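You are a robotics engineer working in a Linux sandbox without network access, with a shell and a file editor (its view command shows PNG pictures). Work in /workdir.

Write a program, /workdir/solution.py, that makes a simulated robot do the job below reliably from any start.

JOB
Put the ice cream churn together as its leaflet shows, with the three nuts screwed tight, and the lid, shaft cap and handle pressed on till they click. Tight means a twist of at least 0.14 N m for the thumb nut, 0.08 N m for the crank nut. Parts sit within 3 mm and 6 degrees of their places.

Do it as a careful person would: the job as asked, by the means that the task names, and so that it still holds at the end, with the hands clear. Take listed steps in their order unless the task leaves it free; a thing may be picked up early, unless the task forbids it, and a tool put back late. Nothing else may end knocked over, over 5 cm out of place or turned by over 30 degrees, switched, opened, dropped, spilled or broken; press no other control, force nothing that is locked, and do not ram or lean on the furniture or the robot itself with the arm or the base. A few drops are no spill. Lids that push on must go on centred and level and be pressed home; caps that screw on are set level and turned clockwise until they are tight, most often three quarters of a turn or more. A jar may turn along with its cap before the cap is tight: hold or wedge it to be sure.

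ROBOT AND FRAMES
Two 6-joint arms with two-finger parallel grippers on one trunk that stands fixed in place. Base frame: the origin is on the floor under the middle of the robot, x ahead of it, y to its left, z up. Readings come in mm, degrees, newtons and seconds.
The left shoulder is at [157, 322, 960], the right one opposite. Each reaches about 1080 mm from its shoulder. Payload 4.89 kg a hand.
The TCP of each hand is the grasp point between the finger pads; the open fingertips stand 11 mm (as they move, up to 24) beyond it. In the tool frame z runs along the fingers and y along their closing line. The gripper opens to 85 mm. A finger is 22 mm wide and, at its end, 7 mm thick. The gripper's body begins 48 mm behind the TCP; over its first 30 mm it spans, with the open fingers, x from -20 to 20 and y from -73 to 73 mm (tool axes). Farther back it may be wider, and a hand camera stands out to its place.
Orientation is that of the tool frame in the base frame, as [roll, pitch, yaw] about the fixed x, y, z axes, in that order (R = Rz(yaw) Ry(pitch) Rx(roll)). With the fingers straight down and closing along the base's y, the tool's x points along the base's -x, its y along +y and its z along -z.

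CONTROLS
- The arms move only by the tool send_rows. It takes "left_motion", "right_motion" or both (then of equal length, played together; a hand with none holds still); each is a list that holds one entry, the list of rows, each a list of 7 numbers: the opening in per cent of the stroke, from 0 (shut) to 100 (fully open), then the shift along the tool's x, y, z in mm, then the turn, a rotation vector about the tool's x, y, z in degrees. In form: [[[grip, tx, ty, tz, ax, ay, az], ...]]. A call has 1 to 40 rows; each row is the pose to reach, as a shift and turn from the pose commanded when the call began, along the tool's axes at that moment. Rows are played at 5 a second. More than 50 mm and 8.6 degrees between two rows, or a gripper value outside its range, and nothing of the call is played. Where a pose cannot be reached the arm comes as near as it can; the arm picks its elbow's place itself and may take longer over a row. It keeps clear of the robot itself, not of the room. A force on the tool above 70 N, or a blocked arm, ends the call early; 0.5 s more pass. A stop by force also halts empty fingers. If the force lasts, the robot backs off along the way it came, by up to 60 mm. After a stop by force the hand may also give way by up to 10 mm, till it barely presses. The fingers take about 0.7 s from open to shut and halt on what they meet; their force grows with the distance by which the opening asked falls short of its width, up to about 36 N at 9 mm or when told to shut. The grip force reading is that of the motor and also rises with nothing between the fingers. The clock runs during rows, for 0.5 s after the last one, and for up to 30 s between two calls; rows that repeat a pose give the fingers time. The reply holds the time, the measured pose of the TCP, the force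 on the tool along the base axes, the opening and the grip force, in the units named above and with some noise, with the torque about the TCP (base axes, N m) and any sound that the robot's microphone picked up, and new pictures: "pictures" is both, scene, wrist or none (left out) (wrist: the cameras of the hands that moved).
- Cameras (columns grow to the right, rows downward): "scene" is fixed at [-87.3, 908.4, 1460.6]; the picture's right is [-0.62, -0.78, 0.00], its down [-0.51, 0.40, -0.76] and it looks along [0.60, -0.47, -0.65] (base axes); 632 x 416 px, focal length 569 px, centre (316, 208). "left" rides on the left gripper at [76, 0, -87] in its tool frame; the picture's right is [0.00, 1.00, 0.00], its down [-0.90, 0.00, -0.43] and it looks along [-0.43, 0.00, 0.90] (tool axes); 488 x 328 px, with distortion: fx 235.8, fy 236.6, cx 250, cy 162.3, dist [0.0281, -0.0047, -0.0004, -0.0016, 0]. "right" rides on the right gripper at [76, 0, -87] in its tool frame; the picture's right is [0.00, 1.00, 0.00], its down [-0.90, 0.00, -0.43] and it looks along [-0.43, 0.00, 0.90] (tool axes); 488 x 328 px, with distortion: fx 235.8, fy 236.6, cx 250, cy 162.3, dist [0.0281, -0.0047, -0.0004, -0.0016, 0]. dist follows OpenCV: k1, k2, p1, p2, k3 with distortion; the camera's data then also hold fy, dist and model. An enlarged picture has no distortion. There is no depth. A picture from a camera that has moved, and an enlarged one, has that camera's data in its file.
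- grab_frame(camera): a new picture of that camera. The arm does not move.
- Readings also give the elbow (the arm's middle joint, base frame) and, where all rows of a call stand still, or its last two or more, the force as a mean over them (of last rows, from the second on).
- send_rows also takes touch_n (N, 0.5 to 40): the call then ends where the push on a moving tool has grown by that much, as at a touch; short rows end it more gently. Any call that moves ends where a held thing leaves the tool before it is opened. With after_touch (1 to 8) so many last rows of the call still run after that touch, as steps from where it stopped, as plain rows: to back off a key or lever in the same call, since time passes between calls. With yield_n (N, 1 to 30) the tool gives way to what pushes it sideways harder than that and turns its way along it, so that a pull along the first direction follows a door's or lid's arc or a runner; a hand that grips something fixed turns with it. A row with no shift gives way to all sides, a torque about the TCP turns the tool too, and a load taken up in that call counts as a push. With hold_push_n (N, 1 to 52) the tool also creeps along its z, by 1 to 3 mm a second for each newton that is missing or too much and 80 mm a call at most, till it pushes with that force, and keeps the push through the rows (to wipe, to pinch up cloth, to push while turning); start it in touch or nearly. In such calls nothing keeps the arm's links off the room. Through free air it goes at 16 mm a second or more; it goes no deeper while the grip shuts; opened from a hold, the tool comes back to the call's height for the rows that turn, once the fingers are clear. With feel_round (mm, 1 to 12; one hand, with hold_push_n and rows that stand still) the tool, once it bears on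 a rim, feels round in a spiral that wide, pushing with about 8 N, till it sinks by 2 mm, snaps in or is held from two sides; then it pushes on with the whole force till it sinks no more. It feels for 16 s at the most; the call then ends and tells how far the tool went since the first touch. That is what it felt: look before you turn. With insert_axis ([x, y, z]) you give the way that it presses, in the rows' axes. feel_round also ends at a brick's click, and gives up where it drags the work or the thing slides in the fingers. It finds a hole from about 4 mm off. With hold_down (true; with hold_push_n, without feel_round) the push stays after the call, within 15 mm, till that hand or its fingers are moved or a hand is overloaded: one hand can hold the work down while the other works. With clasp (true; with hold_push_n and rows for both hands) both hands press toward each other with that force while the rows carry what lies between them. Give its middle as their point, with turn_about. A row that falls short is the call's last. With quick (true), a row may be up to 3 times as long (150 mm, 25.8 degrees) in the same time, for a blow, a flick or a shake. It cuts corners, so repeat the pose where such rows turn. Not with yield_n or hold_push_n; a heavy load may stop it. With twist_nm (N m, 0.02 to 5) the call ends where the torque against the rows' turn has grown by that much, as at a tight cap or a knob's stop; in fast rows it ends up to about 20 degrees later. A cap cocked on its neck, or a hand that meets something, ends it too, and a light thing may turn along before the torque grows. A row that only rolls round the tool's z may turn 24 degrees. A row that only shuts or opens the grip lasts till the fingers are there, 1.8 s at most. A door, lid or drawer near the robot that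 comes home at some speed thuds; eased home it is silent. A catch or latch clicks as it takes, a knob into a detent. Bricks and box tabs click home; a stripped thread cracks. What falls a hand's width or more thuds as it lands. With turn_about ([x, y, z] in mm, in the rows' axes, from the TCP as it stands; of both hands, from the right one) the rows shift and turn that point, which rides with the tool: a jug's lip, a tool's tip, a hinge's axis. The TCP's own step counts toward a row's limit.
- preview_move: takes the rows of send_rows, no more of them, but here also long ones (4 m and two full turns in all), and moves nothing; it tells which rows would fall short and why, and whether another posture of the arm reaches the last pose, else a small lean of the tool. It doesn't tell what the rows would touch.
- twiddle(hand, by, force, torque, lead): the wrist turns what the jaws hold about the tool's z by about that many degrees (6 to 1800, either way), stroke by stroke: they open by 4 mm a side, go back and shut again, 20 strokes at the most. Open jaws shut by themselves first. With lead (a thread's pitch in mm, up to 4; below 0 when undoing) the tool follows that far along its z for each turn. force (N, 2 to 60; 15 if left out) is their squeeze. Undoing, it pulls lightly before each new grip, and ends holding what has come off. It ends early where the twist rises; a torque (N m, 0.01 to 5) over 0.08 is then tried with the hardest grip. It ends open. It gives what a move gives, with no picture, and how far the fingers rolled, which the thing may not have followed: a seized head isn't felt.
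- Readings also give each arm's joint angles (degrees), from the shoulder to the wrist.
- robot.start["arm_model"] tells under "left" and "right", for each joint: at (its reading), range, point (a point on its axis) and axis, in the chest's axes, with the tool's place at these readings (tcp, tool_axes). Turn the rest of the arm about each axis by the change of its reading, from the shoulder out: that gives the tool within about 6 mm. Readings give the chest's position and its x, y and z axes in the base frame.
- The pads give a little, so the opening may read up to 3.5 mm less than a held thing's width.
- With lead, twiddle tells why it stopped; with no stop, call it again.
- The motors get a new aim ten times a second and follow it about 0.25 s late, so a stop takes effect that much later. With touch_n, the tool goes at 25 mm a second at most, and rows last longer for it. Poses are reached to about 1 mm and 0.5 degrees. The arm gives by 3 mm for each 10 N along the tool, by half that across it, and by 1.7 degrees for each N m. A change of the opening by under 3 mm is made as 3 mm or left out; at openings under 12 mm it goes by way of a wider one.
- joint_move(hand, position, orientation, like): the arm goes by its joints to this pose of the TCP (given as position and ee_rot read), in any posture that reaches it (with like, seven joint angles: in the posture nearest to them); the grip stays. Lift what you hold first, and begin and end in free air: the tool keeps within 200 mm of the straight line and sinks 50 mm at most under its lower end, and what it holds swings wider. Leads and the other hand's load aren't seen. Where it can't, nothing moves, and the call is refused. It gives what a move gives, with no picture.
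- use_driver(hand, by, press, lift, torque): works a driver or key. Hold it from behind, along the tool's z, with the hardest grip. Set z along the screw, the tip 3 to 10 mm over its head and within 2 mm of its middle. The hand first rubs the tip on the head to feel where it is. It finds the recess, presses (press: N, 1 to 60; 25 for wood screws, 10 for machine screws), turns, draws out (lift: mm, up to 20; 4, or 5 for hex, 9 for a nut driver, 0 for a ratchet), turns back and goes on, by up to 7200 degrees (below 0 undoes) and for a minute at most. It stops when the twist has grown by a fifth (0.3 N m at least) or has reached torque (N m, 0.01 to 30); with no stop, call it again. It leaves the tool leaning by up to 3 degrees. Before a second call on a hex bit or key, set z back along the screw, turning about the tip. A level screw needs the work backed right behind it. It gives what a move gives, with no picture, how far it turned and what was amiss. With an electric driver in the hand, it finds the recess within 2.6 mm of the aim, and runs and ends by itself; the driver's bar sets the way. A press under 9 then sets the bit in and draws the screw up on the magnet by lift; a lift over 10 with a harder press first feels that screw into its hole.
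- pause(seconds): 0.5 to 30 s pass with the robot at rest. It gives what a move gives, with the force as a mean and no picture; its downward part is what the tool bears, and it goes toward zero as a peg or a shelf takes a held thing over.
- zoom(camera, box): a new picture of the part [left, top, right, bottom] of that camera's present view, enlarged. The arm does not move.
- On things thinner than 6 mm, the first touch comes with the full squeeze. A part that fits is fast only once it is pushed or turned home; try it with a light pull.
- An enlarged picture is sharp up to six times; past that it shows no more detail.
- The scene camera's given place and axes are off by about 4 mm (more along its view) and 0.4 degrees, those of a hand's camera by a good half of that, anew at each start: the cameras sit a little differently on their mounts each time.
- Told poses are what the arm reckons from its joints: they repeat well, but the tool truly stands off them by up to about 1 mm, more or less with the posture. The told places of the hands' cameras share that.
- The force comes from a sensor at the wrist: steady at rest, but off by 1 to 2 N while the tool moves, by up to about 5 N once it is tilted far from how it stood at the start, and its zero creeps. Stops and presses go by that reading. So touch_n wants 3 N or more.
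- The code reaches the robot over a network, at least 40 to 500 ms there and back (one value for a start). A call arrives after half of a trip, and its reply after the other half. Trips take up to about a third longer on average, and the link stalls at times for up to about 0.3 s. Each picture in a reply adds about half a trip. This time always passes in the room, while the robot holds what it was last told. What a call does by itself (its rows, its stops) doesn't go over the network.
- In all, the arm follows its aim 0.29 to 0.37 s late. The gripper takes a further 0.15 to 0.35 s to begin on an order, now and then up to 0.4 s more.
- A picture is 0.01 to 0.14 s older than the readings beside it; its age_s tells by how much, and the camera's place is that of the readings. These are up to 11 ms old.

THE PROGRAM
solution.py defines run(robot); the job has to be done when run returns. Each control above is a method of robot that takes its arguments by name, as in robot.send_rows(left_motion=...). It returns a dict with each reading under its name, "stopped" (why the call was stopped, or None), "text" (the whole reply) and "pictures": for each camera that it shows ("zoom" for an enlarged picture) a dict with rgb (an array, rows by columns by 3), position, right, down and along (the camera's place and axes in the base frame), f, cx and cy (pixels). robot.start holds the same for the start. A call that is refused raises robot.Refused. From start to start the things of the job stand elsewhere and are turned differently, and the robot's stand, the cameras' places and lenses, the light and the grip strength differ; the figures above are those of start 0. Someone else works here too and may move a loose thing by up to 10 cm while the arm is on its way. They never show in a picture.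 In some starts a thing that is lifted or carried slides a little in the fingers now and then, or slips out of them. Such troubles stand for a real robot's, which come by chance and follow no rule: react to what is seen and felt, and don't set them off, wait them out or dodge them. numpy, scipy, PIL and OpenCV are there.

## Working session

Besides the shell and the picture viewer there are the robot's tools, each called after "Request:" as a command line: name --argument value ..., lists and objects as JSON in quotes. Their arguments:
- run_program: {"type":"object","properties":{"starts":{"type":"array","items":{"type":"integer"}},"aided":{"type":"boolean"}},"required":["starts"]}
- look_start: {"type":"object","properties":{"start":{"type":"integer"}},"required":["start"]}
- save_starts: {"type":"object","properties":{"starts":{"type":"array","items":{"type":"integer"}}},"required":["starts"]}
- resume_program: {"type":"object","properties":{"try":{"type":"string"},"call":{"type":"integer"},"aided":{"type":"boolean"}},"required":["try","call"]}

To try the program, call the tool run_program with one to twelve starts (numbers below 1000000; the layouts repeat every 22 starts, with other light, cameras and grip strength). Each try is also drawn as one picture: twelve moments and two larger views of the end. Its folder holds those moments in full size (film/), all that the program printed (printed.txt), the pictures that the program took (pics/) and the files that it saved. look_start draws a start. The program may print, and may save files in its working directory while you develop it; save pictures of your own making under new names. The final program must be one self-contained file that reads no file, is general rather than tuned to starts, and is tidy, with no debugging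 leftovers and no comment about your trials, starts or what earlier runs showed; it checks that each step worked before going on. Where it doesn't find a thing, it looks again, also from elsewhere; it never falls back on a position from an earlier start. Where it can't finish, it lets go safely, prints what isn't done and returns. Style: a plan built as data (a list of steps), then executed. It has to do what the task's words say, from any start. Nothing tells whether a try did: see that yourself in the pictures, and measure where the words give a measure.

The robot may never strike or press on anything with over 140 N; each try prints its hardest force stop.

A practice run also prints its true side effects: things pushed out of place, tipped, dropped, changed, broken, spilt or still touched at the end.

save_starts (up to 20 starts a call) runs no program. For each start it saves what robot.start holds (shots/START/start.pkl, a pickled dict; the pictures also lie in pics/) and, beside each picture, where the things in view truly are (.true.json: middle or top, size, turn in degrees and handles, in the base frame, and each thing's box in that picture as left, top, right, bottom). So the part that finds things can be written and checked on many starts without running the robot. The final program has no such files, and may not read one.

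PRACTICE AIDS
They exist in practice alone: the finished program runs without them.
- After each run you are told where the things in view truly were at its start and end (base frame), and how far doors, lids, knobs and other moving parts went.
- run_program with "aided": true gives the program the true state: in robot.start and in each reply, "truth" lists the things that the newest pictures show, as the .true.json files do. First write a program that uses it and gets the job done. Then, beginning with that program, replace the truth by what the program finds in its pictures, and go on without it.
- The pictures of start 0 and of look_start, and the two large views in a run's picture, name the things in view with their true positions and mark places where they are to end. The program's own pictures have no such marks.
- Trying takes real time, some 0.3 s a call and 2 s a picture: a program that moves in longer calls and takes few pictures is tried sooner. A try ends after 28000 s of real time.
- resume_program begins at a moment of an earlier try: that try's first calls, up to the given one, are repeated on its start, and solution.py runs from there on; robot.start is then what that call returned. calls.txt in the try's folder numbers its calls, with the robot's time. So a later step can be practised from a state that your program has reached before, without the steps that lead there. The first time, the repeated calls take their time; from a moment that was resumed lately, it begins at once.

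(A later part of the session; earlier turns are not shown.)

```bash
cd /workdir; cat dev/parts.py dev/find.py
```

```text
# ---------------------------------------------------------------- the parts

def tub_shape():
    posts = [solid for x in (-76, 76)
             for solid in lathe((88, 7.9), (138, 7.9), (138, 3.9), (158.5, 3.9), (160, 2.9), at=(x, 0))]
    lugs = [block(60, 84, 9, 72.5, 88, yaw) for yaw in (0, 180)]
    return Shape([Solid(0, 99.8, 57.6, 62.8), Solid(12, 99.8, 50.8, 54.8, hollow=True), Solid(12, 21.5, 42.2),
                  Solid(12, 21.5, 38.5, hollow=True), *posts, *lugs], 180)


def dasher_shape():
    bars = ((26.1, 31.7, 0, 88), (4, 26.1, 1, 8), (4, 26.1, 40.6, 48), (4, 26.1, 80.6, 88))
    return Shape([Solid(0, 132, 5.05), Solid(132, 147.6, 8.6, outline=hexagon()),
                  Solid(147.6, 149.2, 8.6, 6.2, outline=hexagon()),
                  *[block(x0, x1, 2.05, z0, z1, yaw) for yaw in (0, 120, 240) for x0, x1, z0, z1 in bars]], 120)


def bridge_shape():
    holes = [Solid(0, 9.4, r, at=(x, 0), hollow=True) for x, r in ((-76, 4.5), (0, 5.5), (76, 4.5))]
    pin = lathe((9.4, 4.45), (50.1, 4.45), (50.1, 2.75), (58.1, 2.75), (59.5, 1.9), at=(35, 0))
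    return Shape([block(-89, 89, 17.05, 0, 9.4), *holes, *pin], 360)


def small_gear_shape():
    return Shape([Solid(0, 9.9, 1, outline=cogs(10, [(9.55, 2.25), (12.65, 1.55), (14.7, 0.7)])),
                  Solid(9.9, 25.9, 9.45), Solid(25.9, 38.3, 15, outline=hexagon()),
                  Solid(38.3, 39.9, 15, 12.45, outline=hexagon()), Solid(0, 39.9, 4.75, hollow=True)], 180)


def crank_shape():
    return Shape([Solid(0, 13.9, 14), block(11.5, 60, 6.9, 0, 8), Solid(0, 13.9, 15.6, outline=hexagon(30), hollow=True),
                  *lathe((0, 9.9), (8.7, 9.9), (8.7, 4), (25.9, 4), (26.8, 3), at=(66, 0))], 360)


SHAPES = {
    "tub": tub_shape(),
    "canister": Shape([Solid(0, 107.8, 35.9), Solid(4, 107.8, 32.9, hollow=True)]),
    "dasher": dasher_shape(),
    "lid": Shape([*lathe((0, 39.85), (10.6, 39.85), (10.6, 12.9), (22.7, 12.9)), Solid(0, 22.7, 5.6, hollow=True)]),
    "bridge": bridge_shape(),
    "thumb nut": Shape([Solid(0, 13.8, 10.27), Solid(0, 13.8, 4.35, hollow=True)]),
    "large gear": Shape([Solid(0, 9.9, 1, outline=cogs(18, [(19.6, 2.25), (22.45, 1.65), (24.7, 0.7)])),
                         Solid(0, 9.9, 9, outline=hexagon(30), hollow=True)], 60),
    "shaft cap": Shape(lathe((0, 9.96), (10.6, 9.96), (13.75, 7.03))),
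    "small gear": small_gear_shape(),
    "crank": crank_shape(),
    "crank nut": Shape(lathe((0, 10.93), (10.9, 10.93), (15.9, 5.92))),
    "handle": Shape([*lathe((0, 9.95), (19.9, 13), (29.9, 13), (36.8, 7.92)), Solid(0, 18, 4.2, hollow=True)]),
}

# The rims of the countersinks by which the undersides of these parts differ from their tops.
COUNTERSINKS = {"thumb nut": Shape([Solid(0, 0.01, 4.95)]), "large gear": Shape([Solid(0, 0.01, 10.6, outline=hexagon(30))], 60)}
BRIDGED_TUB = Shape([*SHAPES["tub"].solids, block(-89, 89, 17.05, 138, 147.4)], 180)

# Tint against the table's (see hues), and the range of brightness against the surroundings.
STEEL = (-0.11, -0.01)
LOOKS = {
    "tub": ((-0.44, -0.26), (-3, 1)), "bridge": ((-1.0, -0.01), (-3, 1)), "lid": ((0.33, 0.5), (-3, 1)),
    "large gear": ((-0.29, -0.7), (-1, 1)), "small gear": ((0.49, -0.4), (-3, 1)), "handle": ((-0.35, -0.31), (-1, 1)),
    "thumb nut": ((-0.27, -0.46), (-3, 1)), "canister": (STEEL, (-3, 1)), "dasher": (STEEL, (-0.5, 2)),
    "shaft cap": ((-0.09, 0.035), (-3, -0.3)), "crank": (STEEL, (-0.6, 2)), "crank nut": (STEEL, (-0.35, 2)),
}

# The ways that a part can rest on the table, the usual one first, as (tilt, turn about its own axis).
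RESTS = {
    "tub": [(0, 0)], "canister": [(0, 0), (90, 0), (180, 0)], "dasher": [(0, 0), (90, 180), (90, 0)],
    "lid": [(0, 0), (180, 0)], "bridge": [(0, 0), (90, 90), (90, -90), (107, 90), (107, -90)],
    "thumb nut": [(0, 0), (90, 0)], "large gear": [(0, 0), (90, 10)], "shaft cap": [(0, 0), (90, 0), (180, 0)],
    "small gear": [(0, 0), (102, 18), (102, 90), (180, 0)], "crank": [(0, 0), (169, 0), (98, 90), (98, -90)],
    "crank nut": [(0, 0), (90, 0), (180, 0), (135, 0)], "handle": [(81.3, 0), (0, 0), (180, 0)],
}


ALL_ROUND = tuple(range(0, 360, 15))


class Grip(NamedTuple):
    """Where the fingers close on a part."""
    height: float  # of the middle of the contact, over the part's foot
    depth: float  # how far the fingertips pass that middle
    width: float
    lines: tuple = ALL_ROUND  # the bearings of the closing line in the part's frame
    along: float = 0.0  # from the part's axis, along its x
    aside: float = 0.0  # from the part's axis, along the closing line
    shy: float = 0.0  # across the closing line, away from the part's x


# The first grip of a part serves to mount it, the others to move it or to set it upright.
GRIPS = {
    "tub": [Grip(92, 8, 8, (60, 90, 120, 240, 270, 300), aside=58.5), *[Grip(108, 5, 15.8, (90, 270), x) for x in (-76, 76)]],
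    "canister": [Grip(99, 9, 71.8), Grip(54, 9, 71.8), Grip(9, 9, 71.8)],
    "dasher": [Grip(122, 10, 10), Grip(108, 6, 10)],
    "lid": [Grip(18, 5.5, 25.8), Grip(5.3, 4, 79.7)],
    "bridge": [Grip(6, 4, 34, (90, 270)), Grip(36, 5, 8.9, along=35)],
    "thumb nut": [Grip(10, 3.5, 20.5), Grip(7, 5, 20.5)],
    "large gear": [Grip(6, 4, 48.7, tuple(range(10, 360, 20)))],
    "shaft cap": [Grip(7, 4.5, 19.9)],
    "small gear": [Grip(32, 5, 15, tuple(range(30, 360, 60))), Grip(22, 5, 18.9), Grip(27, 4, 18.9)],
    "crank": [Grip(8, 5.5, 26, (60, 120, 240, 300), shy=5), Grip(4.4, 3, 13.8, (90, 270), 32), Grip(20, 4, 8, along=66)],
    "crank nut": [Grip(7, 4, 21.9)],
    "handle": [Grip(25, 8, 26)],
}


class Part:
    """One thing of the kit: its model and what is known of its place."""

    def __init__(self, name):
        self.name, self.kind = name, name.replace("first ", "").replace("second ", "")
        self.shape, self.grips, (self.tint, self.shade) = SHAPES[self.kind], GRIPS[self.kind], LOOKS[self.kind]
        self.grip = self.grips[0]
        self.rests = [self.resting(turn("y", tilt) @ turn("z", spin)) for tilt, spin in RESTS[self.kind]]
        self.pose, self.mounted = None, False
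        self.astray = True  # whether it has to be looked for
        self.upset = False  # whether it may have turned over

    def resting(self, R):
        """The pose with these axes that stands on the origin, centred."""
        corners = self.shape.corners @ R.T
        middle = (corners.min(0) + corners.max(0)) / 2
        return Pose([-middle[0], -middle[1], -corners[:, 2].min()], R)

    @property
    def middle(self):
        return self.pose(self.shape.centre)

# ---------------------------------------------------------------- finding things

TABLE_Z = 740.0
TABLE = Shape([block(-300, 300, 380, 0, 18)], 180)
TABLE_TOP = Shape([block(-300, 300, 380, 0, 0.1)], 180)
LEAFLET = Shape([block(0, 3, 210, 0, 304), block(-0.5, 0, 200, 10, 99), block(-0.5, 0, 200, 99, 188)], 360)
LEAFLET_ON_TABLE = Pose([90, 0, 0], turn("y", 30))
STAND = Shape([block(0, 200, 214, 0, 2)], 360)  # the plate behind the leaflet's foot


def plain_view(picture, mount=None):
    """A View of any picture, with the lens's distortion taken out."""
    if "dist" in picture:
        lens = np.array([[picture["f"], 0, picture["cx"] - 0.5], [0, picture["fy"], picture["cy"] - 0.5], [0, 0, 1]])
        ideal = lens.copy()
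        ideal[1, 1] = picture["f"]
        picture = dict(picture, rgb=cv2.undistort(np.asarray(picture["rgb"]), lens, np.array(picture["dist"]), None, ideal))
    return View(picture, mount)


def hues(tone):
    """Green over red, blue over green and brightness, all as logarithms."""
    return tone[..., 1] - tone[..., 0], tone[..., 2] - tone[..., 1], tone.mean(-1)


def find_table(views):
    """The table top's pose: its middle, with x pointing away from the robot."""
    step = 8.0
    x, y = np.meshgrid(np.arange(-200, 1700, step), np.arange(-1200, 1500, step), indexing="ij")
    grid = np.stack([x, y, np.full_like(x, TABLE_Z)], -1)
    votes = np.zeros(x.shape, np.float32)
    for view in views:
        pixels = view.project(grid)
        green, blue, light = hues(view.sample(view.tone, pixels))
        top = (green > 0.03) & (green - blue > 0.07) & (green < 0.42) & (blue < 0.09) & (light > 4.4)
        wood = (green < -0.17) & (blue < -0.2) & (light > 4.0)
        votes += view.within(pixels) * (top - 0.7 * wood)
    best = (-np.inf, None)
    middle = ((votes.shape[1] - 1) / 2, (votes.shape[0] - 1) / 2)
    for yaw in np.arange(-90, 90, 1.5):
        spin = cv2.getRotationMatrix2D(middle, -yaw, 1.0)
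        sums = cv2.boxFilter(cv2.warpAffine(votes, spin, votes.shape[::-1]), -1, (95, 75))
        if sums.max() > best[0]:
            row, column = np.unravel_index(sums.argmax(), sums.shape)
            column, row = cv2.invertAffineTransform(spin) @ [column, row, 1]
            best = (sums.max(), upright([x[0, 0] + row * step, y[0, 0] + column * step, TABLE_Z], yaw))
    return best[1]


def table_hue(views, table):
    """The hues of the bare table top."""
    front = table(np.array([[(x, y, 0.0) for x in range(-280, 60, 12)] for y in range(-360, 361, 12)]))
    found = [np.stack(hues(view.sample(view.tone, pixels)), -1)[view.within(pixels)]
             for view in views for pixels in [view.project(front)]]
    return np.median(np.vstack(found), 0)


def likeness(view, tint, hue):
    """For each pixel, from 0 to 1, how well it has this tint against the table's hue."""
    if tint not in view.maps:
        green, blue, _ = hues(view.tone)
        green, blue, strength = green - hue[0], blue - hue[1], np.hypot(*tint)
        share = (green * tint[0] + blue * tint[1]) / strength ** 2
        aside = (green * tint[1] - blue * tint[0]) / strength
        near = np.exp(-0.5 * (aside / (0.03 + 0.12 * strength * np.abs(share))) ** 2)
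        view.maps[tint] = (np.interp(share, (0.3, 0.65, 1.7, 2.4), (0, 1, 1, 0)) * near).astype(np.float32)
    return view.maps[tint]


def hidden_by(view, things):
    """A mask of the pixels that the things or the view's blockers cover."""
    mask = np.zeros((view.height, view.width), np.uint8)
    for shape, pose in (*view.blockers, *things):
        mask |= view.cover(shape, pose)
    return cv2.dilate(mask, np.ones((5, 5), np.uint8))


def hidden_from(eye, point, things):
    return any(shape.hides(pose.inv()(point[None]), pose.inv()(eye))[0] for shape, pose in things)


def best_views(views, point, others, count):
    """The views that show the point, the sharpest first, from different places where there is a choice."""
    ranked = []
    for view in views:
        if view.within(view.project(point), 12) and not hidden_from(view.camera.p, point, (*view.blockers, *others)):
            ranked.append((view.scale(point) * (1.5 - 0.5 * view.within(view.project(point), 50)), view))
    ranked = [view for _, view in sorted(ranked, key=lambda pair: pair[0])]
    twins = [sum(np.linalg.norm(view.camera.p - other.camera.p) < 20 for other in ranked[:k])
             for k, view in enumerate(ranked)]
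    return [ranked[k] for k in np.argsort(twins, kind="stable")[:count]]


def colour_match(part, pose, views, hue, others):
    """How well the part's tint fills its outline in the views and stays inside it, from 0 to 1."""
    inner, outer, shades = [], [], []
    for view in views:
        cover, free = view.cover(part.shape, pose), hidden_by(view, others) == 0
        band = 2 * int(np.clip(5 / view.scale(pose.p), 3, 20)) + 1
        inside = (cover > 0) & free
        around = (cv2.dilate(cover, np.ones((band, band), np.uint8)) > cv2.dilate(cover, np.ones((3, 3)))) & free
        if inside.sum() > 20 and around.sum() > 20:
            like, light = likeness(view, part.tint, hue), view.tone.mean(-1)
            inner.append(like[inside].mean())
            outer.append(like[around].mean())
            shades.append(light[inside].mean() - np.median(light[around]))
    if not inner:
        return 0.0
    fitting = part.shade[0] < np.mean(shades) < part.shade[1]
    return float(np.clip(1.5 * (np.mean(inner) - np.mean(outer)), 0, 1)) * (1.0 if fitting else 0.5)


def candidates(part, rest, views, table, hue, others, count):
    """Places on the table where the views show a spot of the part's tint."""
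    corners, step = rest(part.shape.corners), 3.0
    extent = np.ptp(corners, axis=0)
    x, y = np.meshgrid(np.arange(-305, 305, step), np.arange(-385, 385, step), indexing="ij")
    grid = table(np.stack([x, y, np.full_like(x, min(corners[:, 2].min() + 0.5 * extent[2], corners[:, 2].mean()))], -1))
    votes, seen = np.zeros(x.shape, np.float32), np.full(x.shape, 0.7, np.float32)
    for view in views:
        top = cv2.erode(view.cover(TABLE_TOP, table), np.ones((5, 5), np.uint8))
        pixels, free = view.project(grid), (top > hidden_by(view, others)).astype(np.float32)
        usable = view.within(pixels) * view.sample(free, pixels)
        votes += usable * view.sample(likeness(view, part.tint, hue), pixels)
        seen += usable
    blur = 0.3 * np.sqrt(extent[0] * extent[1]) / step
    votes = cv2.GaussianBlur(votes / seen, (0, 0), blur) - 0.8 * cv2.GaussianBlur(votes / seen, (0, 0), 3 * blur)
    places, least = [], max(0.04, 0.25 * votes.max())
    while len(places) < count and votes.max() > least:
        peak = np.unravel_index(votes.argmax(), votes.shape)
        places.append(table([x[peak], y[peak], 0]))
        votes[np.hypot(x - x[peak], y - y[peak]) < 8 + 0.5 * extent[:2].max()] = 0
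    return places


def outlines(part, views, table, others, count):
    """Places on the table where the views show the edges of a round part that stands upright."""
    found = []
    for place in (table([x, y, 0]) for x in range(-260, 261, 65) for y in range(-330, 331, 66)):
        seen = best_views(views, place + UP * part.shape.height, others, 2)
        found += [search(part.shape, [upright(place)], seen, disc_of(48, 4), 6)] if seen else []
    return [pose.p for pose, _ in sorted(found, key=lambda pair: -pair[1])[:count]]


def places_of(part, rest, views, table, hue, others, count):
    """Where the part may rest so. The canister mirrors the table, and upright it shows little of its own tint."""
    if part.kind == "canister" and rest is part.rests[0]:
        return outlines(part, views, table, others, count)
    return candidates(part, rest, views, table, hue, others, count)


def confidence(part, pose, quality, views, hue, others):
    """From 0 to 1, how well edges and tint agree with a pose; the canister's edges may speak alone."""
    return max(np.sqrt(quality * colour_match(part, pose, views, hue, others)), (quality - 0.1) * (part.kind == "canister"))


def turns_of(part, rest, step):
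    """The yaws to try for a part that rests this way, so that its far end moves by about step mm."""
    period = part.shape.period if abs(rest.R[2, 2]) > 0.999 else 360
    reach = np.linalg.norm(rest(part.shape.corners)[:, :2], axis=1).max()
    return np.linspace(0, period, max(1, int(np.radians(period) * reach / step + 0.5)), endpoint=False)


def examine(part, rest, place, views, hue, others, riders=(), shape=None):
    """The part's best pose near a place on the table, and a score from 0 to 1. riders: things in the part's frame."""
    shape = shape or part.shape
    views = best_views(views, place + UP * rest(shape.centre)[2], others, 3)
    if not views:
        return None, 0.0
    step = float(np.clip(shape.size / 14, 2, 5))
    poses = [upright(place, yaw) @ rest for yaw in turns_of(part, rest, 2 * step)]
    pose, _ = search(shape, poses, views[:2], disc_of(6 + min(0.6 * shape.size, 36), step), 1.5 * step)
    others = others + [(rider, pose @ seat) for rider, seat in riders]
    pose, quality = fit(shape, pose, views, (9, 9, 2, 0.01, 0.01, 9 if len(poses) > 1 else 0.01), others, (5, 3))
    return pose, confidence(part, pose, quality, views, hue, others)


def find_part(part, shape, views, table, hue, others, riders):
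    """The likeliest pose in the views of a part in its usual rest, and its score. riders: what is mounted on it."""
    best, seats = (None, 0.0), [(rider, part.pose.inv() @ rider.pose) for rider in riders]
    beacons = [(rider, seat) for rider, seat in seats if rider.kind in ("lid", "bridge")]
    riders = [(rider.shape, seat) for rider, seat in seats if rider.kind != "bridge"]
    for beacon, seat in (*beacons, (part, part.rests[0])):
        for place in places_of(beacon, seat, views, table, hue, others, 6 if beacon is part else 1):
            best = max(best, examine(part, part.rests[0], place, views, hue, others, riders, shape), key=lambda found: found[1])
            if best[1] > 0.8:
                return best
    return best


def guesses(part, views, table, hue, others):
    """Poses of the part on the table, resting in any of its ways, the likeliest first."""
    found = [examine(part, rest, place, views, hue, others)
             for rest in part.rests for place in places_of(part, rest, views, table, hue, others, 4)]
    return [pose for pose, score in sorted(found, key=lambda pair: -pair[1]) if score > 0.3]


def perches(part, tub, views, hue, others, count):
    """Points in and on the tub where the views show the part's tint."""
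    step, alike = 4.0, [(shape, pose) for shape, pose in others if shape is part.shape]
    grid = tub(np.stack(np.meshgrid(*[np.arange(-110, 111, step)] * 2, np.arange(14, 220, step)), -1))
    rows, votes, seen = grid.reshape(len(grid), -1, 3), 0.0, 0.7
    for view in views:
        pixels, free = view.project(rows), 1 - hidden_by(view, alike).astype(np.float32)
        usable = view.within(pixels) * view.sample(free, pixels)
        votes, seen = votes + usable * view.sample(likeness(view, part.tint, hue), pixels), seen + usable
    votes, points = gaussian_filter((votes / seen).reshape(grid.shape[:3]), 0.4 * part.shape.size / step), []
    while len(points) < count and votes.max() > 0.03:
        points.append(grid[np.unravel_index(votes.argmax(), votes.shape)])
        votes[np.linalg.norm(grid - points[-1], axis=-1) < 8 + part.shape.size] = 0
    return points


def all_attitudes(shape, step):
    """Axes for the shape in every direction, about step degrees apart."""
    spins = np.arange(0, shape.period, step * shape.size / np.linalg.norm(shape.corners[:, :2], axis=1).max())
    return [turn("z", yaw) @ turn("y", tilt) @ turn("z", spin) for tilt in np.linspace(0, 180, int(180 / step) + 1)
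            for yaw in np.linspace(0, 360, int(360 * np.sin(np.radians(tilt)) / step) + 1, endpoint=False)
            for spin in (spins if len(spins) else [0])]


def attitude(part, middle, views, hue, others):
    """The pose of a part that lies anyhow with its middle near a point, from close views; and its score."""
    shape, fits = part.shape, [(None, 0.0)]
    step = float(np.clip(shape.size / 12, 1.5, 5))
    flat, disc = disc_of(4 + 0.9 * shape.size, step), disc_of(4 + 0.25 * shape.size, step)
    lying = [upright([*middle[:2], TABLE_Z], yaw) @ rest for rest in part.rests for yaw in turns_of(part, rest, 1.5 * step)
             if abs(TABLE_Z + rest(shape.centre)[2] - middle[2]) < 6 + 0.5 * shape.size]
    leaning = (Pose(middle - R @ shape.centre, R) for R in all_attitudes(shape, 18))
    for poses, shifts in ((lying, flat), (leaning, np.vstack([disc + UP * step * k for k in range(-3, 4)]))):
        found = sorted((search(shape, [pose], views, shifts, 1.5 * step) for pose in poses), key=lambda pair: -pair[1])
        for pose, _ in found[:12]:
            pose, quality = fit(shape, pose, views, (6, 6, 6, 8, 8, 8), others, (12, 8, 5, 3, 2))
            if pose(shape.corners)[:, 2].min() > TABLE_Z - 3:
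                fits.append((pose, quality * (0.7 + 0.3 * colour_match(part, pose, views, hue, others))))
        fits.sort(key=lambda pair: -pair[1])
        if fits[0][1] > 0.62:
            break
    best, score = fits[0]
    for rival, rival_score in fits[1:6]:
        if rival_score > 0.8 * score and rival.R[:, 2] @ best.R[:, 2] < 0.8:
            note("   rival", score, best.R[:, 2], rival_score, rival.R[:, 2], preference(shape, rival, best, views, others))  #DBG
            best = rival if preference(shape, rival, best, views, others) > 0 else best
    return best, score


def right_way_up(part, pose, views):
    """The pose or its reverse, by whether the face in sight has the countersink of the part's underside."""
    reverse, vote = pose @ Pose(UP * part.shape.height, turn("x", 180)), 0.0
    for view in views:
        for sign, side in ((1, pose), (-1, reverse)):
            if side.R[:, 2] @ unit(side.p - view.camera.p) > 0.55:
                quality = fit(COUNTERSINKS[part.kind], side, [view], (0.15, 0.15, 0.15, 0.01, 0.01, 0.01), spans=(2, 2))[1]
                note("   countersink", sign, quality)  #DBG
                vote += sign * (quality - 0.5)
    return pose if vote >= 0 else reverse


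def find_leaflet(views, table):
    poses = [table @ upright([0, 0, 0], yaw) @ LEAFLET_ON_TABLE for yaw in np.arange(-3, 3.1, 0.75)]
    shifts = np.array([(x, y, 0.0) for x in range(-45, 46, 3) for y in range(-90, 91, 3)]) @ table.R.T
    pose, _ = search(LEAFLET, poses, views, shifts, 4)
    return fit(LEAFLET, pose, views, (9, 9, 0.1, 0.01, 0.01, 2))
```

```bash
cd /workdir; cat dev/arm.py dev/dbg.py dev/x_quick.py dev/x_flip.py dev/build.py dev/ed.py; cat dev/all.sh dev/v.sh
```

```text
# ---------------------------------------------------------------- the arm

CAMERA = Pose([76, 0, -87], np.array([[0, -0.9026, -0.4305], [1, 0, 0], [0, -0.4305, 0.9026]]))
BODY = np.array([(0, -20, -74, 24), (0, 20, -74, 24), (0, 0, -105, 39), (0, 0, -150, 42), (0, 0, -200, 42),
                 (-48, 0, -84, 24), (56, 0, -102, 16), (88, 0, -88, 26)], float)  # balls, as in hand_balls
STROKE = 85.0
GIVE = 0.33  # mm that the arm gives along the tool for each newton


class Trouble(Exception):
    """Something did not work; the message says how."""


class Lost(Trouble):
    """A part cannot be found, so that trying again is of no use."""


def fingertip(width):
    """How far the fingertips stand beyond the TCP at this opening."""
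    return np.sqrt(57 ** 2 - ((width - 12) / 2) ** 2) - 33.1


def tool_axes(yaw):
    """Fingers down, with the camera looking along yaw."""
    return turn("z", yaw) @ np.diag([-1.0, 1.0, -1.0])


def gaze(eye, target, yaw, below=12.0):
    """The tool pose whose camera is at eye and sees the target so many degrees below its picture's middle."""
    z = unit(np.asarray(target, float) - eye)
    x = unit(heading(yaw + 90) - z * (heading(yaw + 90) @ z))
    return Pose(eye, np.stack([x, np.cross(z, x), z], 1) @ turn("x", -below)) @ CAMERA.inv()


def finger_shape(width):
    """The palm and the fingers in the tool frame, as far as they block the hand camera's view."""
    g, t = width / 2, fingertip(width)
    pieces = ((g, g + 7.5, 11.3, t - 38, t), (g + 7, g + 15, 8.5, t - 38, t - 4), (g + 1, g + 22, 14, t - 50, t - 36),
              (g / 2 + 4, g + 35, 20, t - 70, t - 43))
    return Shape([Solid(-100, -67, 37.5), *[block(*piece, yaw) for piece in pieces for yaw in (90, -90)]], 360)


def hand_balls(width):
    """Balls (x, y, z, radius) in the tool frame that cover the gripper and its camera."""
    g, t = width / 2, fingertip(width)
    finger = [(x, g + 3.5, t - h, 3.5) for x in (-7.5, 0, 7.5) for h in (3.5, 10, 18, 26, 34)]
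    finger += [(x, g + y, t - 1, 1) for x in (-10, 10) for y in (1, 6)]
    finger += [(x, g + 9, t - h, 5) for x in (-3, 3) for h in (11, 20, 28, 35)]
    finger += [(x, g + y, t - h, 7) for x in (-6, 6) for y, h in ((12, 43), (21, 49), (28, 50))]
    finger += [(0, g / 2 + 16, t - 62, 16), (0, g / 2 + 38, t - 70, 10), (0, g / 5 + 50, t - 90, 14)]
    return np.vstack([[(x, side * y, z, r) for x, y, z, r in finger for side in (-1, 1)], BODY])


def travel_balls(width):
    """The same, with the space between the fingers filled."""
    between = [(0, y, fingertip(width) - 11, 11) for y in np.linspace(-width / 2, width / 2, 7) * max(0, 1 - 8 / max(width, 1))]
    return np.vstack([hand_balls(width), between])


def carried(balls, pose):
    return np.c_[pose(balls[:, :3]), balls[:, 3]]


def box(pose, x, y, z, rounding=0.0, wall=1e4):
    """An obstacle from its ranges in a frame, widened in the plane by rounding; a tube if its wall is thin."""
    ranges = np.array([x, y, z], float)
    return pose @ Pose(ranges.mean(1)), np.diff(ranges)[:, 0] / 2, rounding, wall


def boxes_of(shape, pose):
    """The obstacles that stand for a shape."""
    boxes = []
    for solid in shape.solids:
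        frame, heights = pose @ Pose([*solid.at, 0]), (solid.z0, solid.z1)
        if solid.hollow:
            continue
        if solid.outline is not None and len(solid.outline) == 4:
            x, y = solid.offsets[:2]
            boxes.append(box(frame @ upright((0, 0, 0), bearing(solid.normals[0])), (-x, x), (-y, y), heights))
        else:
            bores = [hole.reach for hole in shape.solids if hole.hollow and hole.z1 == solid.z1 and hole.reach > 20]
            boxes.append(box(frame, (0, 0), (0, 0), heights, solid.reach, *[solid.reach - bore for bore in bores]))
    return boxes


def clearance(boxes, balls):
    """The least gap between the obstacles and the balls."""
    balls = balls.reshape(-1, 4)
    low, high = (balls[:, :3] - balls[:, 3:]).min(0), (balls[:, :3] + balls[:, 3:]).max(0)
    least = 60.0
    for pose, half, rounding, wall in boxes:
        if np.linalg.norm(pose.p - np.clip(pose.p, low, high)) - np.linalg.norm(half) - rounding < least:
            q = np.abs((balls[:, :3] - pose.p) @ pose.R) - half
            side = np.hypot(*np.maximum(q[:, :2], 0).T) + np.minimum(q[:, :2].max(1), 0) - rounding
            side = np.maximum(side, -side - wall)
            gap = np.hypot(np.maximum(side, 0), np.maximum(q[:, 2], 0)) + np.minimum(np.maximum(side, q[:, 2]), 0)
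            least = min(least, (gap - balls[:, 3]).min())
    return least


class Arm:
    """One arm: its kinematics, its readings and its moves. aim is the pose last commanded."""

    UPPER, FORE, SIDE, WRIST, TOOL, ROLL = 425.0, 392.0, 134.0, 100.0, 242.0, 173.0

    def __init__(self, robot, name):
        self.robot, self.name = robot, name
        model = robot.start["arm_model"][name]
        self.base = np.array(model["point"][0]) + np.round(robot.start["chest position"])
        self.side = np.sign(model["axis"][0][2])
        self.lens = robot.start["pictures"][name]
        self.mount, self.width, self.sounds = Pose(), STROKE, ""
        self.read(robot.start)
        self.aim = self.pose

    def read(self, reply):
        self.reply = reply
        self.pose = Pose(reply[self.name + "_position"], turn("xyz", reply[self.name + "_ee_rot"]))
        self.opening = reply[self.name + "_opening"]
        self.force = np.array(reply.get(self.name + "_mean force", reply[self.name + "_ft_force"]))
        self.moment = np.array(reply[self.name + "_moment"])
        self.sounds += " ".join(line for line in reply.get("text", "").splitlines() if line.startswith("heard"))

    def frame(self, p, z):
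        """For TCPs p with fingers along z: the wrist's middle, the arm plane's axes and the wrist link."""
        wrist = p - self.TOOL * z
        flat = wrist - self.base
        swing = np.arctan2(flat[..., 1], flat[..., 0]) - self.side * np.arcsin(
            np.minimum(self.SIDE / np.hypot(flat[..., 0], flat[..., 1]), 1))
        ahead = np.stack([np.cos(swing), np.sin(swing), 0 * swing], -1)
        left = np.cross(UP, ahead)
        return wrist, ahead, left, unit(np.cross(z, left))

    def roll(self, pose):
        """The last joint's angle: 0 with the camera toward the shoulder, growing anticlockwise from above."""
        link = self.frame(pose.p, pose.R[:, 2])[3]
        return float(np.degrees(np.arctan2(link @ -pose.R[:, 1], link @ -pose.R[:, 0])))

    def links(self, poses):
        """The least reach to spare over the poses (below 0 out of reach), and balls that cover the arm."""
        p, R = np.array([pose.p for pose in poses]), np.array([pose.R for pose in poses])
        z = R[:, :, 2]
        wrist, ahead, left, link = self.frame(p, z)
        out = self.side * left
        hub = wrist - self.WRIST * link - self.SIDE * out
        span = np.linalg.norm(hub - self.base, axis=1)
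        line = unit(hub - self.base)
        along = np.minimum((span ** 2 + self.UPPER ** 2 - self.FORE ** 2) / (2 * span), self.UPPER)
        elbow = self.base + line * along[:, None] + np.cross(line, left) * np.sqrt(self.UPPER ** 2 - along ** 2)[:, None]
        roll = np.degrees(np.arctan2(-(link * R[:, :, 1]).sum(1), -(link * R[:, :, 0]).sum(1)))
        spare = np.minimum.reduce([self.UPPER + self.FORE - 3 - span, span - 170, 10 * (self.ROLL - np.abs(roll)),
                                   1000 * (0.9 - np.abs((z * left).sum(1))), 1000 * ((link * ahead).sum(1) + 0.6)])
        chains = [(self.base + 138 * out, elbow + 138 * out, 66, 6), (elbow + 138 * out, elbow, 68, 3),
                  (elbow, hub, 52, 8), (hub - 15 * out, hub + self.SIDE * out, 52, 4),
                  (hub + self.SIDE * out - 20 * link, wrist, 52, 4), (wrist - 20 * z, wrist, 52, 1)]
        balls = [np.c_[a + (b - a) * share, np.full(len(p), radius)]
                 for a, b, radius, count in chains for share in np.linspace(0, 1, count)]
        return spare.min(), np.stack(balls, 1)

    def spare(self, *poses):
        return self.links(poses)[0]

    def gap(self, poses, boxes, hand, pads=0.0):
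        """The least gap to the obstacles over the poses, less a pad for each; -inf out of reach. hand: its balls."""
        spare, links = self.links(poses)
        if spare < 0:
            return -np.inf
        grown = np.reshape(pads, (-1, 1, 1)) * [0, 0, 0, 1]
        return min(clearance(boxes, np.array([carried(hand, pose) for pose in poses]) + grown), clearance(boxes, links + grown))

    def line(self, a, b, step=44.0, swing=7.5, eased=False):
        """Poses on a straight way from a to b that keeps the last joint within its range."""
        za, zb = a.R[:, 2], b.R[:, 2]
        roll_a, roll_b = self.roll(a), self.roll(b)
        count = int(max(1, np.ceil(np.linalg.norm(b.p - a.p) / step)))
        while True:
            share = np.linspace(0, 1, count + 1)[:, None]
            if eased:
                share = share - 0.12 * np.sin(2 * np.pi * share)
            p, z = a.p + (b.p - a.p) * share, unit(za + (zb - za) * share)
            link, roll = self.frame(p, z)[3], np.radians(roll_a + (roll_b - roll_a) * share)
            x = -link * np.cos(roll) + np.cross(z, link) * np.sin(roll)
            R = np.stack([x, np.cross(z, x), z], -1)
            turns = np.degrees(Rotation.from_matrix(R[:-1].transpose(0, 2, 1) @ R[1:]).magnitude())
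            excess = max(turns.max() / swing, np.linalg.norm(np.diff(p, axis=0), axis=1).max() / step)
            if excess <= 1.001 or count > 300:
                return [Pose(*pair) for pair in zip(p[1:], R[1:])]
            count = max(count + 1, int(count * excess))

    def path(self, *stations, **pace):
        return [pose for a, b in zip(stations, stations[1:]) for pose in self.line(a, b, **pace)]

    def play(self, poses, widths=None, **options):
        """Send the poses as rows, in as many calls as it takes. Returns why it stopped, or None."""
        widths = [self.width] * len(poses) if widths is None else widths
        for first in range(0, len(poses), 40):
            back, part = self.aim.inv(), poses[first:first + 40]
            rows = [[float(np.clip(100 * width / STROKE, 0, 100)), *map(float, step.p), *map(float, rotvec(step.R))]
                    for width, step in zip(widths[first:], (back @ pose for pose in part))]
            try:
                self.read(self.robot.send_rows(**{self.name + "_motion": [rows]}, **options))
            except self.robot.Refused as refusal:
                raise Trouble(f"a move was refused ({refusal})") from None
            stopped, way = self.reply["stopped"], [self.aim, *part]
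            self.aim, self.width = part[-1], widths[first + len(part) - 1]
            if stopped:
                way = [blend(a, b, k / 12) for a, b in zip(way, way[1:]) for k in range(13)]
                self.aim = min(way, key=lambda pose: np.hypot(*apart(pose, self.pose)))
            log(self, rows, options)  #DBG
            if "as far as the arm can" in self.reply["text"] and max(apart(self.aim, self.pose)) > 3:
                self.aim = self.pose
                raise Trouble("the arm fell short of its goal")
            if stopped and "row's line" not in stopped:
                self.wait()
                self.aim = self.pose
            if stopped:
                return stopped
        return None

    def grip(self, width):
        return self.play([self.aim] * 2, [width] * 2)

    def wait(self):
        self.read(self.robot.pause(seconds=0.5))
        log(self, [], "wait")  #DBG

    def zoom(self, middle, half):
        """An enlarged view round a pixel of this hand's camera; half is its size as a share of the picture's."""
        size = np.array(np.shape(self.lens["rgb"])[1::-1])
        half = np.clip(half, 0.083, 0.48) * size
        middle = np.clip(middle * size, half, size - half)
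        reply = self.robot.zoom(camera=self.name, box=[float(v) for v in (*(middle - half), *(middle + half))])
        view = View(reply["pictures"]["zoom"], self.mount)
        view.tool = view.told @ CAMERA.inv()
        view.blockers = [(finger_shape(self.opening), view.tool)]
        return view

    def look(self, points):
        """An enlarged view that takes in the points."""
        local = (self.pose @ CAMERA @ self.mount).inv()(points)
        flat = local[:, :2] / np.maximum(local[:, 2:], 10)
        bulge = 1 + self.lens.get("dist", [0])[0] * np.minimum((flat ** 2).sum(1, keepdims=True), 2)
        pixels = flat * bulge * self.lens["f"] + [self.lens["cx"], self.lens["cy"]]
        shares = np.clip(pixels / np.shape(self.lens["rgb"])[1::-1], 0, 1)
        return self.zoom((shares.min(0) + shares.max(0)) / 2, np.ptp(shares, axis=0).max() / 2)


import pickle,time,base64,os
np.set_printoptions(suppress=True,precision=2,linewidth=250)
RESUME=None
T0=time.time()
def _f(v): return f'{v:.2f}' if isinstance(v,(float,np.floating)) else str(v)
def note(*a):
    with open('moves.txt','a') as f: print('>>',*map(_f,a),file=f)
def log(arm,rows,options):
    r=arm.reply; h=arm.name
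    extra=' | '.join(l for l in r['text'].split('\n') if not l.startswith(('time_s','left_','right_','chest','left joints allow','right joints allow')))
    extra=extra.replace("the force on the tool changed by as much as was asked; the commanded pose now lies on the row's line, as far along as the tool got",'touch')
    with open('moves.txt','a') as f:
        print('#',getattr(arm.robot,'_n',''),'t',r['time_s'],h[0],len(rows),options or '','p',arm.pose.p,'r',round(arm.roll(arm.pose)),'e',(arm.pose.p-arm.aim.p).round(1),rotvec(arm.pose.R@arm.aim.R.T).round(1),'F',arm.force.round(1),'M',arm.moment,'w',round(arm.width,1),arm.opening,extra,file=f)
LAST={}
def truth(scene,part):
    names={'tub':'churn tub','canister':'churn canister','dasher':'churn dasher','bridge':'gear bridge','crank':'churn crank','lid':'canister lid','handle':'crank handle'}
    l=[t for t in LAST.get('truth') or [] if t['name']==names.get(part.kind,part.kind)]
    if not l: return ''
    ref=(scene.arm.pose@scene.hold).p if part is scene.held else part.pose.p if part.pose else np.zeros(3)
    t=min(l,key=lambda t:np.linalg.norm(np.array(t['centre'])-ref))
    return f"TRUE{t['centre']} y{t['yaw']} t{t['tilt']} z{t['foot_top_z'][0]}"
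def spy(robot):
    for name in ('zoom','send_rows','pause','twiddle','grab_frame'):
        def wrapped(*a,_f=getattr(robot,name),**k):
            r=(DROPS and _drop(_f,k)) or _f(*a,**k)
            if r.get('truth'): LAST['truth']=r['truth']
            return r
        try: setattr(robot,name,wrapped)
        except Exception as e: print('spy',e)
def show(part,pose,views,others):
    ims=[]
    for v in views:
        im=v.rgb.copy()
        for u,w in v.outline(part.shape,pose,6,others)[1]: im[int(round(w)),int(round(u))]=(255,0,255); im[int(round(w)),min(int(round(u))+1,v.width-1)]=(255,0,255)
        ims.append(im[::-1,::-1,::-1])
    LAST['k']=LAST.get('k',0)+1
    cv2.imwrite(f"fit_{LAST['k']:03d}_{part.name.replace(' ','_')}.jpg",np.hstack(ims)); note('  pic',LAST['k'])
def _enc(v): return ('P',v.p,v.R) if isinstance(v,Pose) else v
def _dec(v): return Pose(v[1],v[2]) if isinstance(v,tuple) and len(v)==3 and isinstance(v[0],str) and v[0]=='P' else v
def mark(label,s):
    if 'spied' not in LAST: LAST['spied']=1; spy(s.arm.robot)
    n=getattr(s.arm.robot,'_n',0)
    st=dict(label=label,scene={k:_enc(v) for k,v in vars(s).items() if k not in('arm','helper','parts','tub','held')},held=s.held and s.held.name,
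        parts={k:{a:_enc(b) for a,b in vars(p).items() if a not in('shape','grip','grips','rests','tint','shade')} for k,p in s.parts.items()},
        arms={a:{k:(_enc(v) if k!='lens' else dict(v,rgb=np.shape(v['rgb']))) for k,v in vars(getattr(s,a)).items() if k not in('robot','reply')} for a in('arm','helper')})
    pickle.dump(st,open(f"state_{n}.pkl",'wb')); note('=====',label,'call',n,'real',round(time.time()-T0),'cpu',round(time.process_time()))
def resumed(robot):
    st=pickle.loads(base64.b64decode(RESUME)); s=Fitter.__new__(Fitter)
    vars(s).update({k:_dec(v) for k,v in st['scene'].items()}); s.parts={}
    for k,d in st['parts'].items(): s.parts[k]=Part(k); vars(s.parts[k]).update({'astray':d['pose'] is None,**{a:_dec(b) for a,b in d.items()}})
    s.tub=s.parts['tub']; s.held=st['held'] and s.parts[st['held']]
    for a,d in st['arms'].items():
        arm=Arm.__new__(Arm); vars(arm).update({k:_dec(v) for k,v in d.items()}); arm.lens['rgb']=np.zeros(arm.lens['rgb'],np.uint8); arm.robot=robot; arm.reply=robot.start; setattr(s,a,arm)
    return s
def resumed_plan():
    label=pickle.loads(base64.b64decode(RESUME)).get('label') or LABEL; names=[l for l,_ in PLAN]
    label={'turn':names[-1]}.get(label,label); return PLAN[names.index(label if label in names else 'mount the '+label):]
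DROPS=0
DROPP=(.35,1,.3)
def keep(s,part,label,views,middle):
    n=getattr(s.arm.robot,'_n',0)
    vs=[dict(jpg=cv2.imencode('.png',v.rgb)[1],f=v.f,centre=v.centre,cam=_enc(v.camera),tool=_enc(v.tool),opening=s.arm.opening) for v in views]
    pickle.dump(dict(views=vs,middle=middle,name=part.name,label=label,hue=s.hue,table=_enc(s.table),leaflet=_enc(s.leaflet),truth=LAST.get('truth'),
        parts={k:(_enc(p.pose),p.mounted,p.astray) for k,p in s.parts.items()}),open(f"keep_{n:04d}_{label}.pkl",'wb'))
def sabotage(s):
    """practice only: open the fingers somewhere on the way"""
    if not DROPS: return
    rng=LAST.setdefault('rng',np.random.default_rng(int(abs(s.table.p.sum())*100)+DROPS))
    todo=LAST.setdefault('todo',{st.part:int(rng.uniform()<DROPP[0]) if i<6 else int(rng.uniform()<DROPP[1])+int(rng.uniform()<DROPP[2]) for i,st in enumerate(STEPS)}); LAST['fuse']=None
    if todo[s.held.name]>0: LAST['fuse']=rng.uniform(40,190),rng.uniform(0,1)<.45,rng.uniform(0,110); LAST['scene']=s
def _drop(f,k):
    s=LAST.get('scene')
    if not(LAST.get('fuse') and s.held and k.get('quick') and k.get('left_motion')): return None
    h,late,d=LAST['fuse']; rows=k['left_motion'][0]; ps=[s.arm.aim@Pose(r[1:4],from_rotvec(r[4:]))@s.hold for r in rows]
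    if ps[-1].p[2]<800: return None
    hit=[i for i,p in enumerate(ps) if (np.linalg.norm(level(p.p-ps[-1].p))<d+25 and p.p[2]>ps[-1].p[2]-10 if late else p.p[2]>min(740+h,ps[-1].p[2]-10))]
    i=hit[0]; g=min(100,(s.held_width+12)/.85); LAST['fuse']=None; LAST['todo'][s.held.name]-=1; note('DROP',s.held.name,s.tub.pose.inv()(ps[i].p))
    f(**dict(k,left_motion=[rows[:i+1]+[[g]+rows[i][1:]]])); r=f(left_motion=[[[0.]*7]*2])
    r['stopped']='the held thing left the tool'; return r
FLIP=()
def _mount(self,step):
    part=self.parts[step.part]
    if step.part in FLIP:
        LAST.setdefault('todo',{st.part:0 for st in STEPS}) if not DROPS else None
        part.pose=part.pose@Pose([0,0,part.shape.height],turn('x',180))
    try: self.mount(step)
    except Trouble as t:
        note('FAILED',step.part,t); print('FAILED',step.part,t)
        if step.finish=='' and 'nut' not in step.part or step.part=='lid': raise
        self.stand_back(); part.pose=None; part.mounted=False; part.astray=True
def _quick():
    for i,s in enumerate(STEPS):
        if s.finish=='screw' and s.part not in FLIP:
            STEPS[i]=s._replace(finish='',stand=0,entry=s.entry-s.stand,seat=(*s.seat[:2],s.seat[2]+s.stand))
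        PLAN[i+2]=(PLAN[i+2][0],partial(_mount,step=STEPS[i]))
    PLAN.pop()
_run=run
def run(robot):
    _quick()
    _run(robot)
FLIP=('first thumb nut','large gear')
"""build.py [final] [state.pkl] [extra.py]"""
import sys,base64
a=sys.argv[1:]; final='final' in a
src=''.join(open(f'/workdir/dev/{n}.py').read() for n in ['vis','parts','find','arm']+([] if final else ['dbg'])+['job'])
if final: src=''.join(l for l in src.splitlines(True) if '#DBG' not in l)
for x in a:
    if x.endswith('.pkl'): src=src.replace('RESUME=None','RESUME='+repr(base64.b64encode(open(x,'rb').read())))
    if x.startswith('drops'): src=src.replace('DROPS=0','DROPS='+x[5:])
    if x.endswith('.py'): src+='\n\n'+open(x).read()
compile(src,'solution.py','exec'); open('/workdir/solution.py','w').write(src); print(len(src.splitlines()),'lines')
import re
def sub(f,a,b):
    f='/workdir/dev/'+f+'.py'; s=open(f).read(); assert s.count(a)==1,(f,s.count(a),a); open(f,'w').write(s.replace(a,b))
def method(f,name,new):
    """replace def name(...) block (top-level or method) by new text"""
    f='/workdir/dev/'+f+'.py'; s=open(f).read()
    m=list(re.finditer(r'^( *)def '+name+r'\(',s,re.M)); assert len(m)==1,(name,len(m)); m=m[0]; ind=len(m.group(1))
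    lines=s[m.start():].splitlines(True); n=1
    while n<len(lines) and (not lines[n].strip() or len(lines[n])-len(lines[n].lstrip())>ind): n+=1
    while not lines[n-1].strip(): n-=1
    open(f,'w').write(s[:m.start()]+new.lstrip('\n')+''.join(lines[n:]))
#!/bin/bash
cd /workdir; (python3 ${1:-dev/mock.py} $(seq 0 10) > tmp/m1.txt 2>&1 &  python3 ${1:-dev/mock.py} $(seq 11 21) > tmp/m2.txt 2>&1; wait); cat tmp/m1.txt tmp/m2.txt | grep -v 'trying again' | sed "s/'sw330', //g; s/, 'handle.42'//; s/tub .*\] t/t/" | cut -c1-200
#!/bin/bash
# v.sh run from to [all] : condensed log
awk "/$2/,/$3/" /workdir/runs/$1/moves.txt | grep -v ' pic ' | { [ -n "$4" ] && cat || grep '^>>'; } | sed -e 's/array(//g; s/stopped in row \([0-9]*\) (left hand): the torque.*one/TWIST\1/; s/stopped in row \([0-9]*\) (left hand): /stop\1 /; s/\.0\([], ]\)/\1/g; s/  */ /g; s/^>> //; s/ 0.00 0.00 / /' | cut -c1-${W:-200}
```

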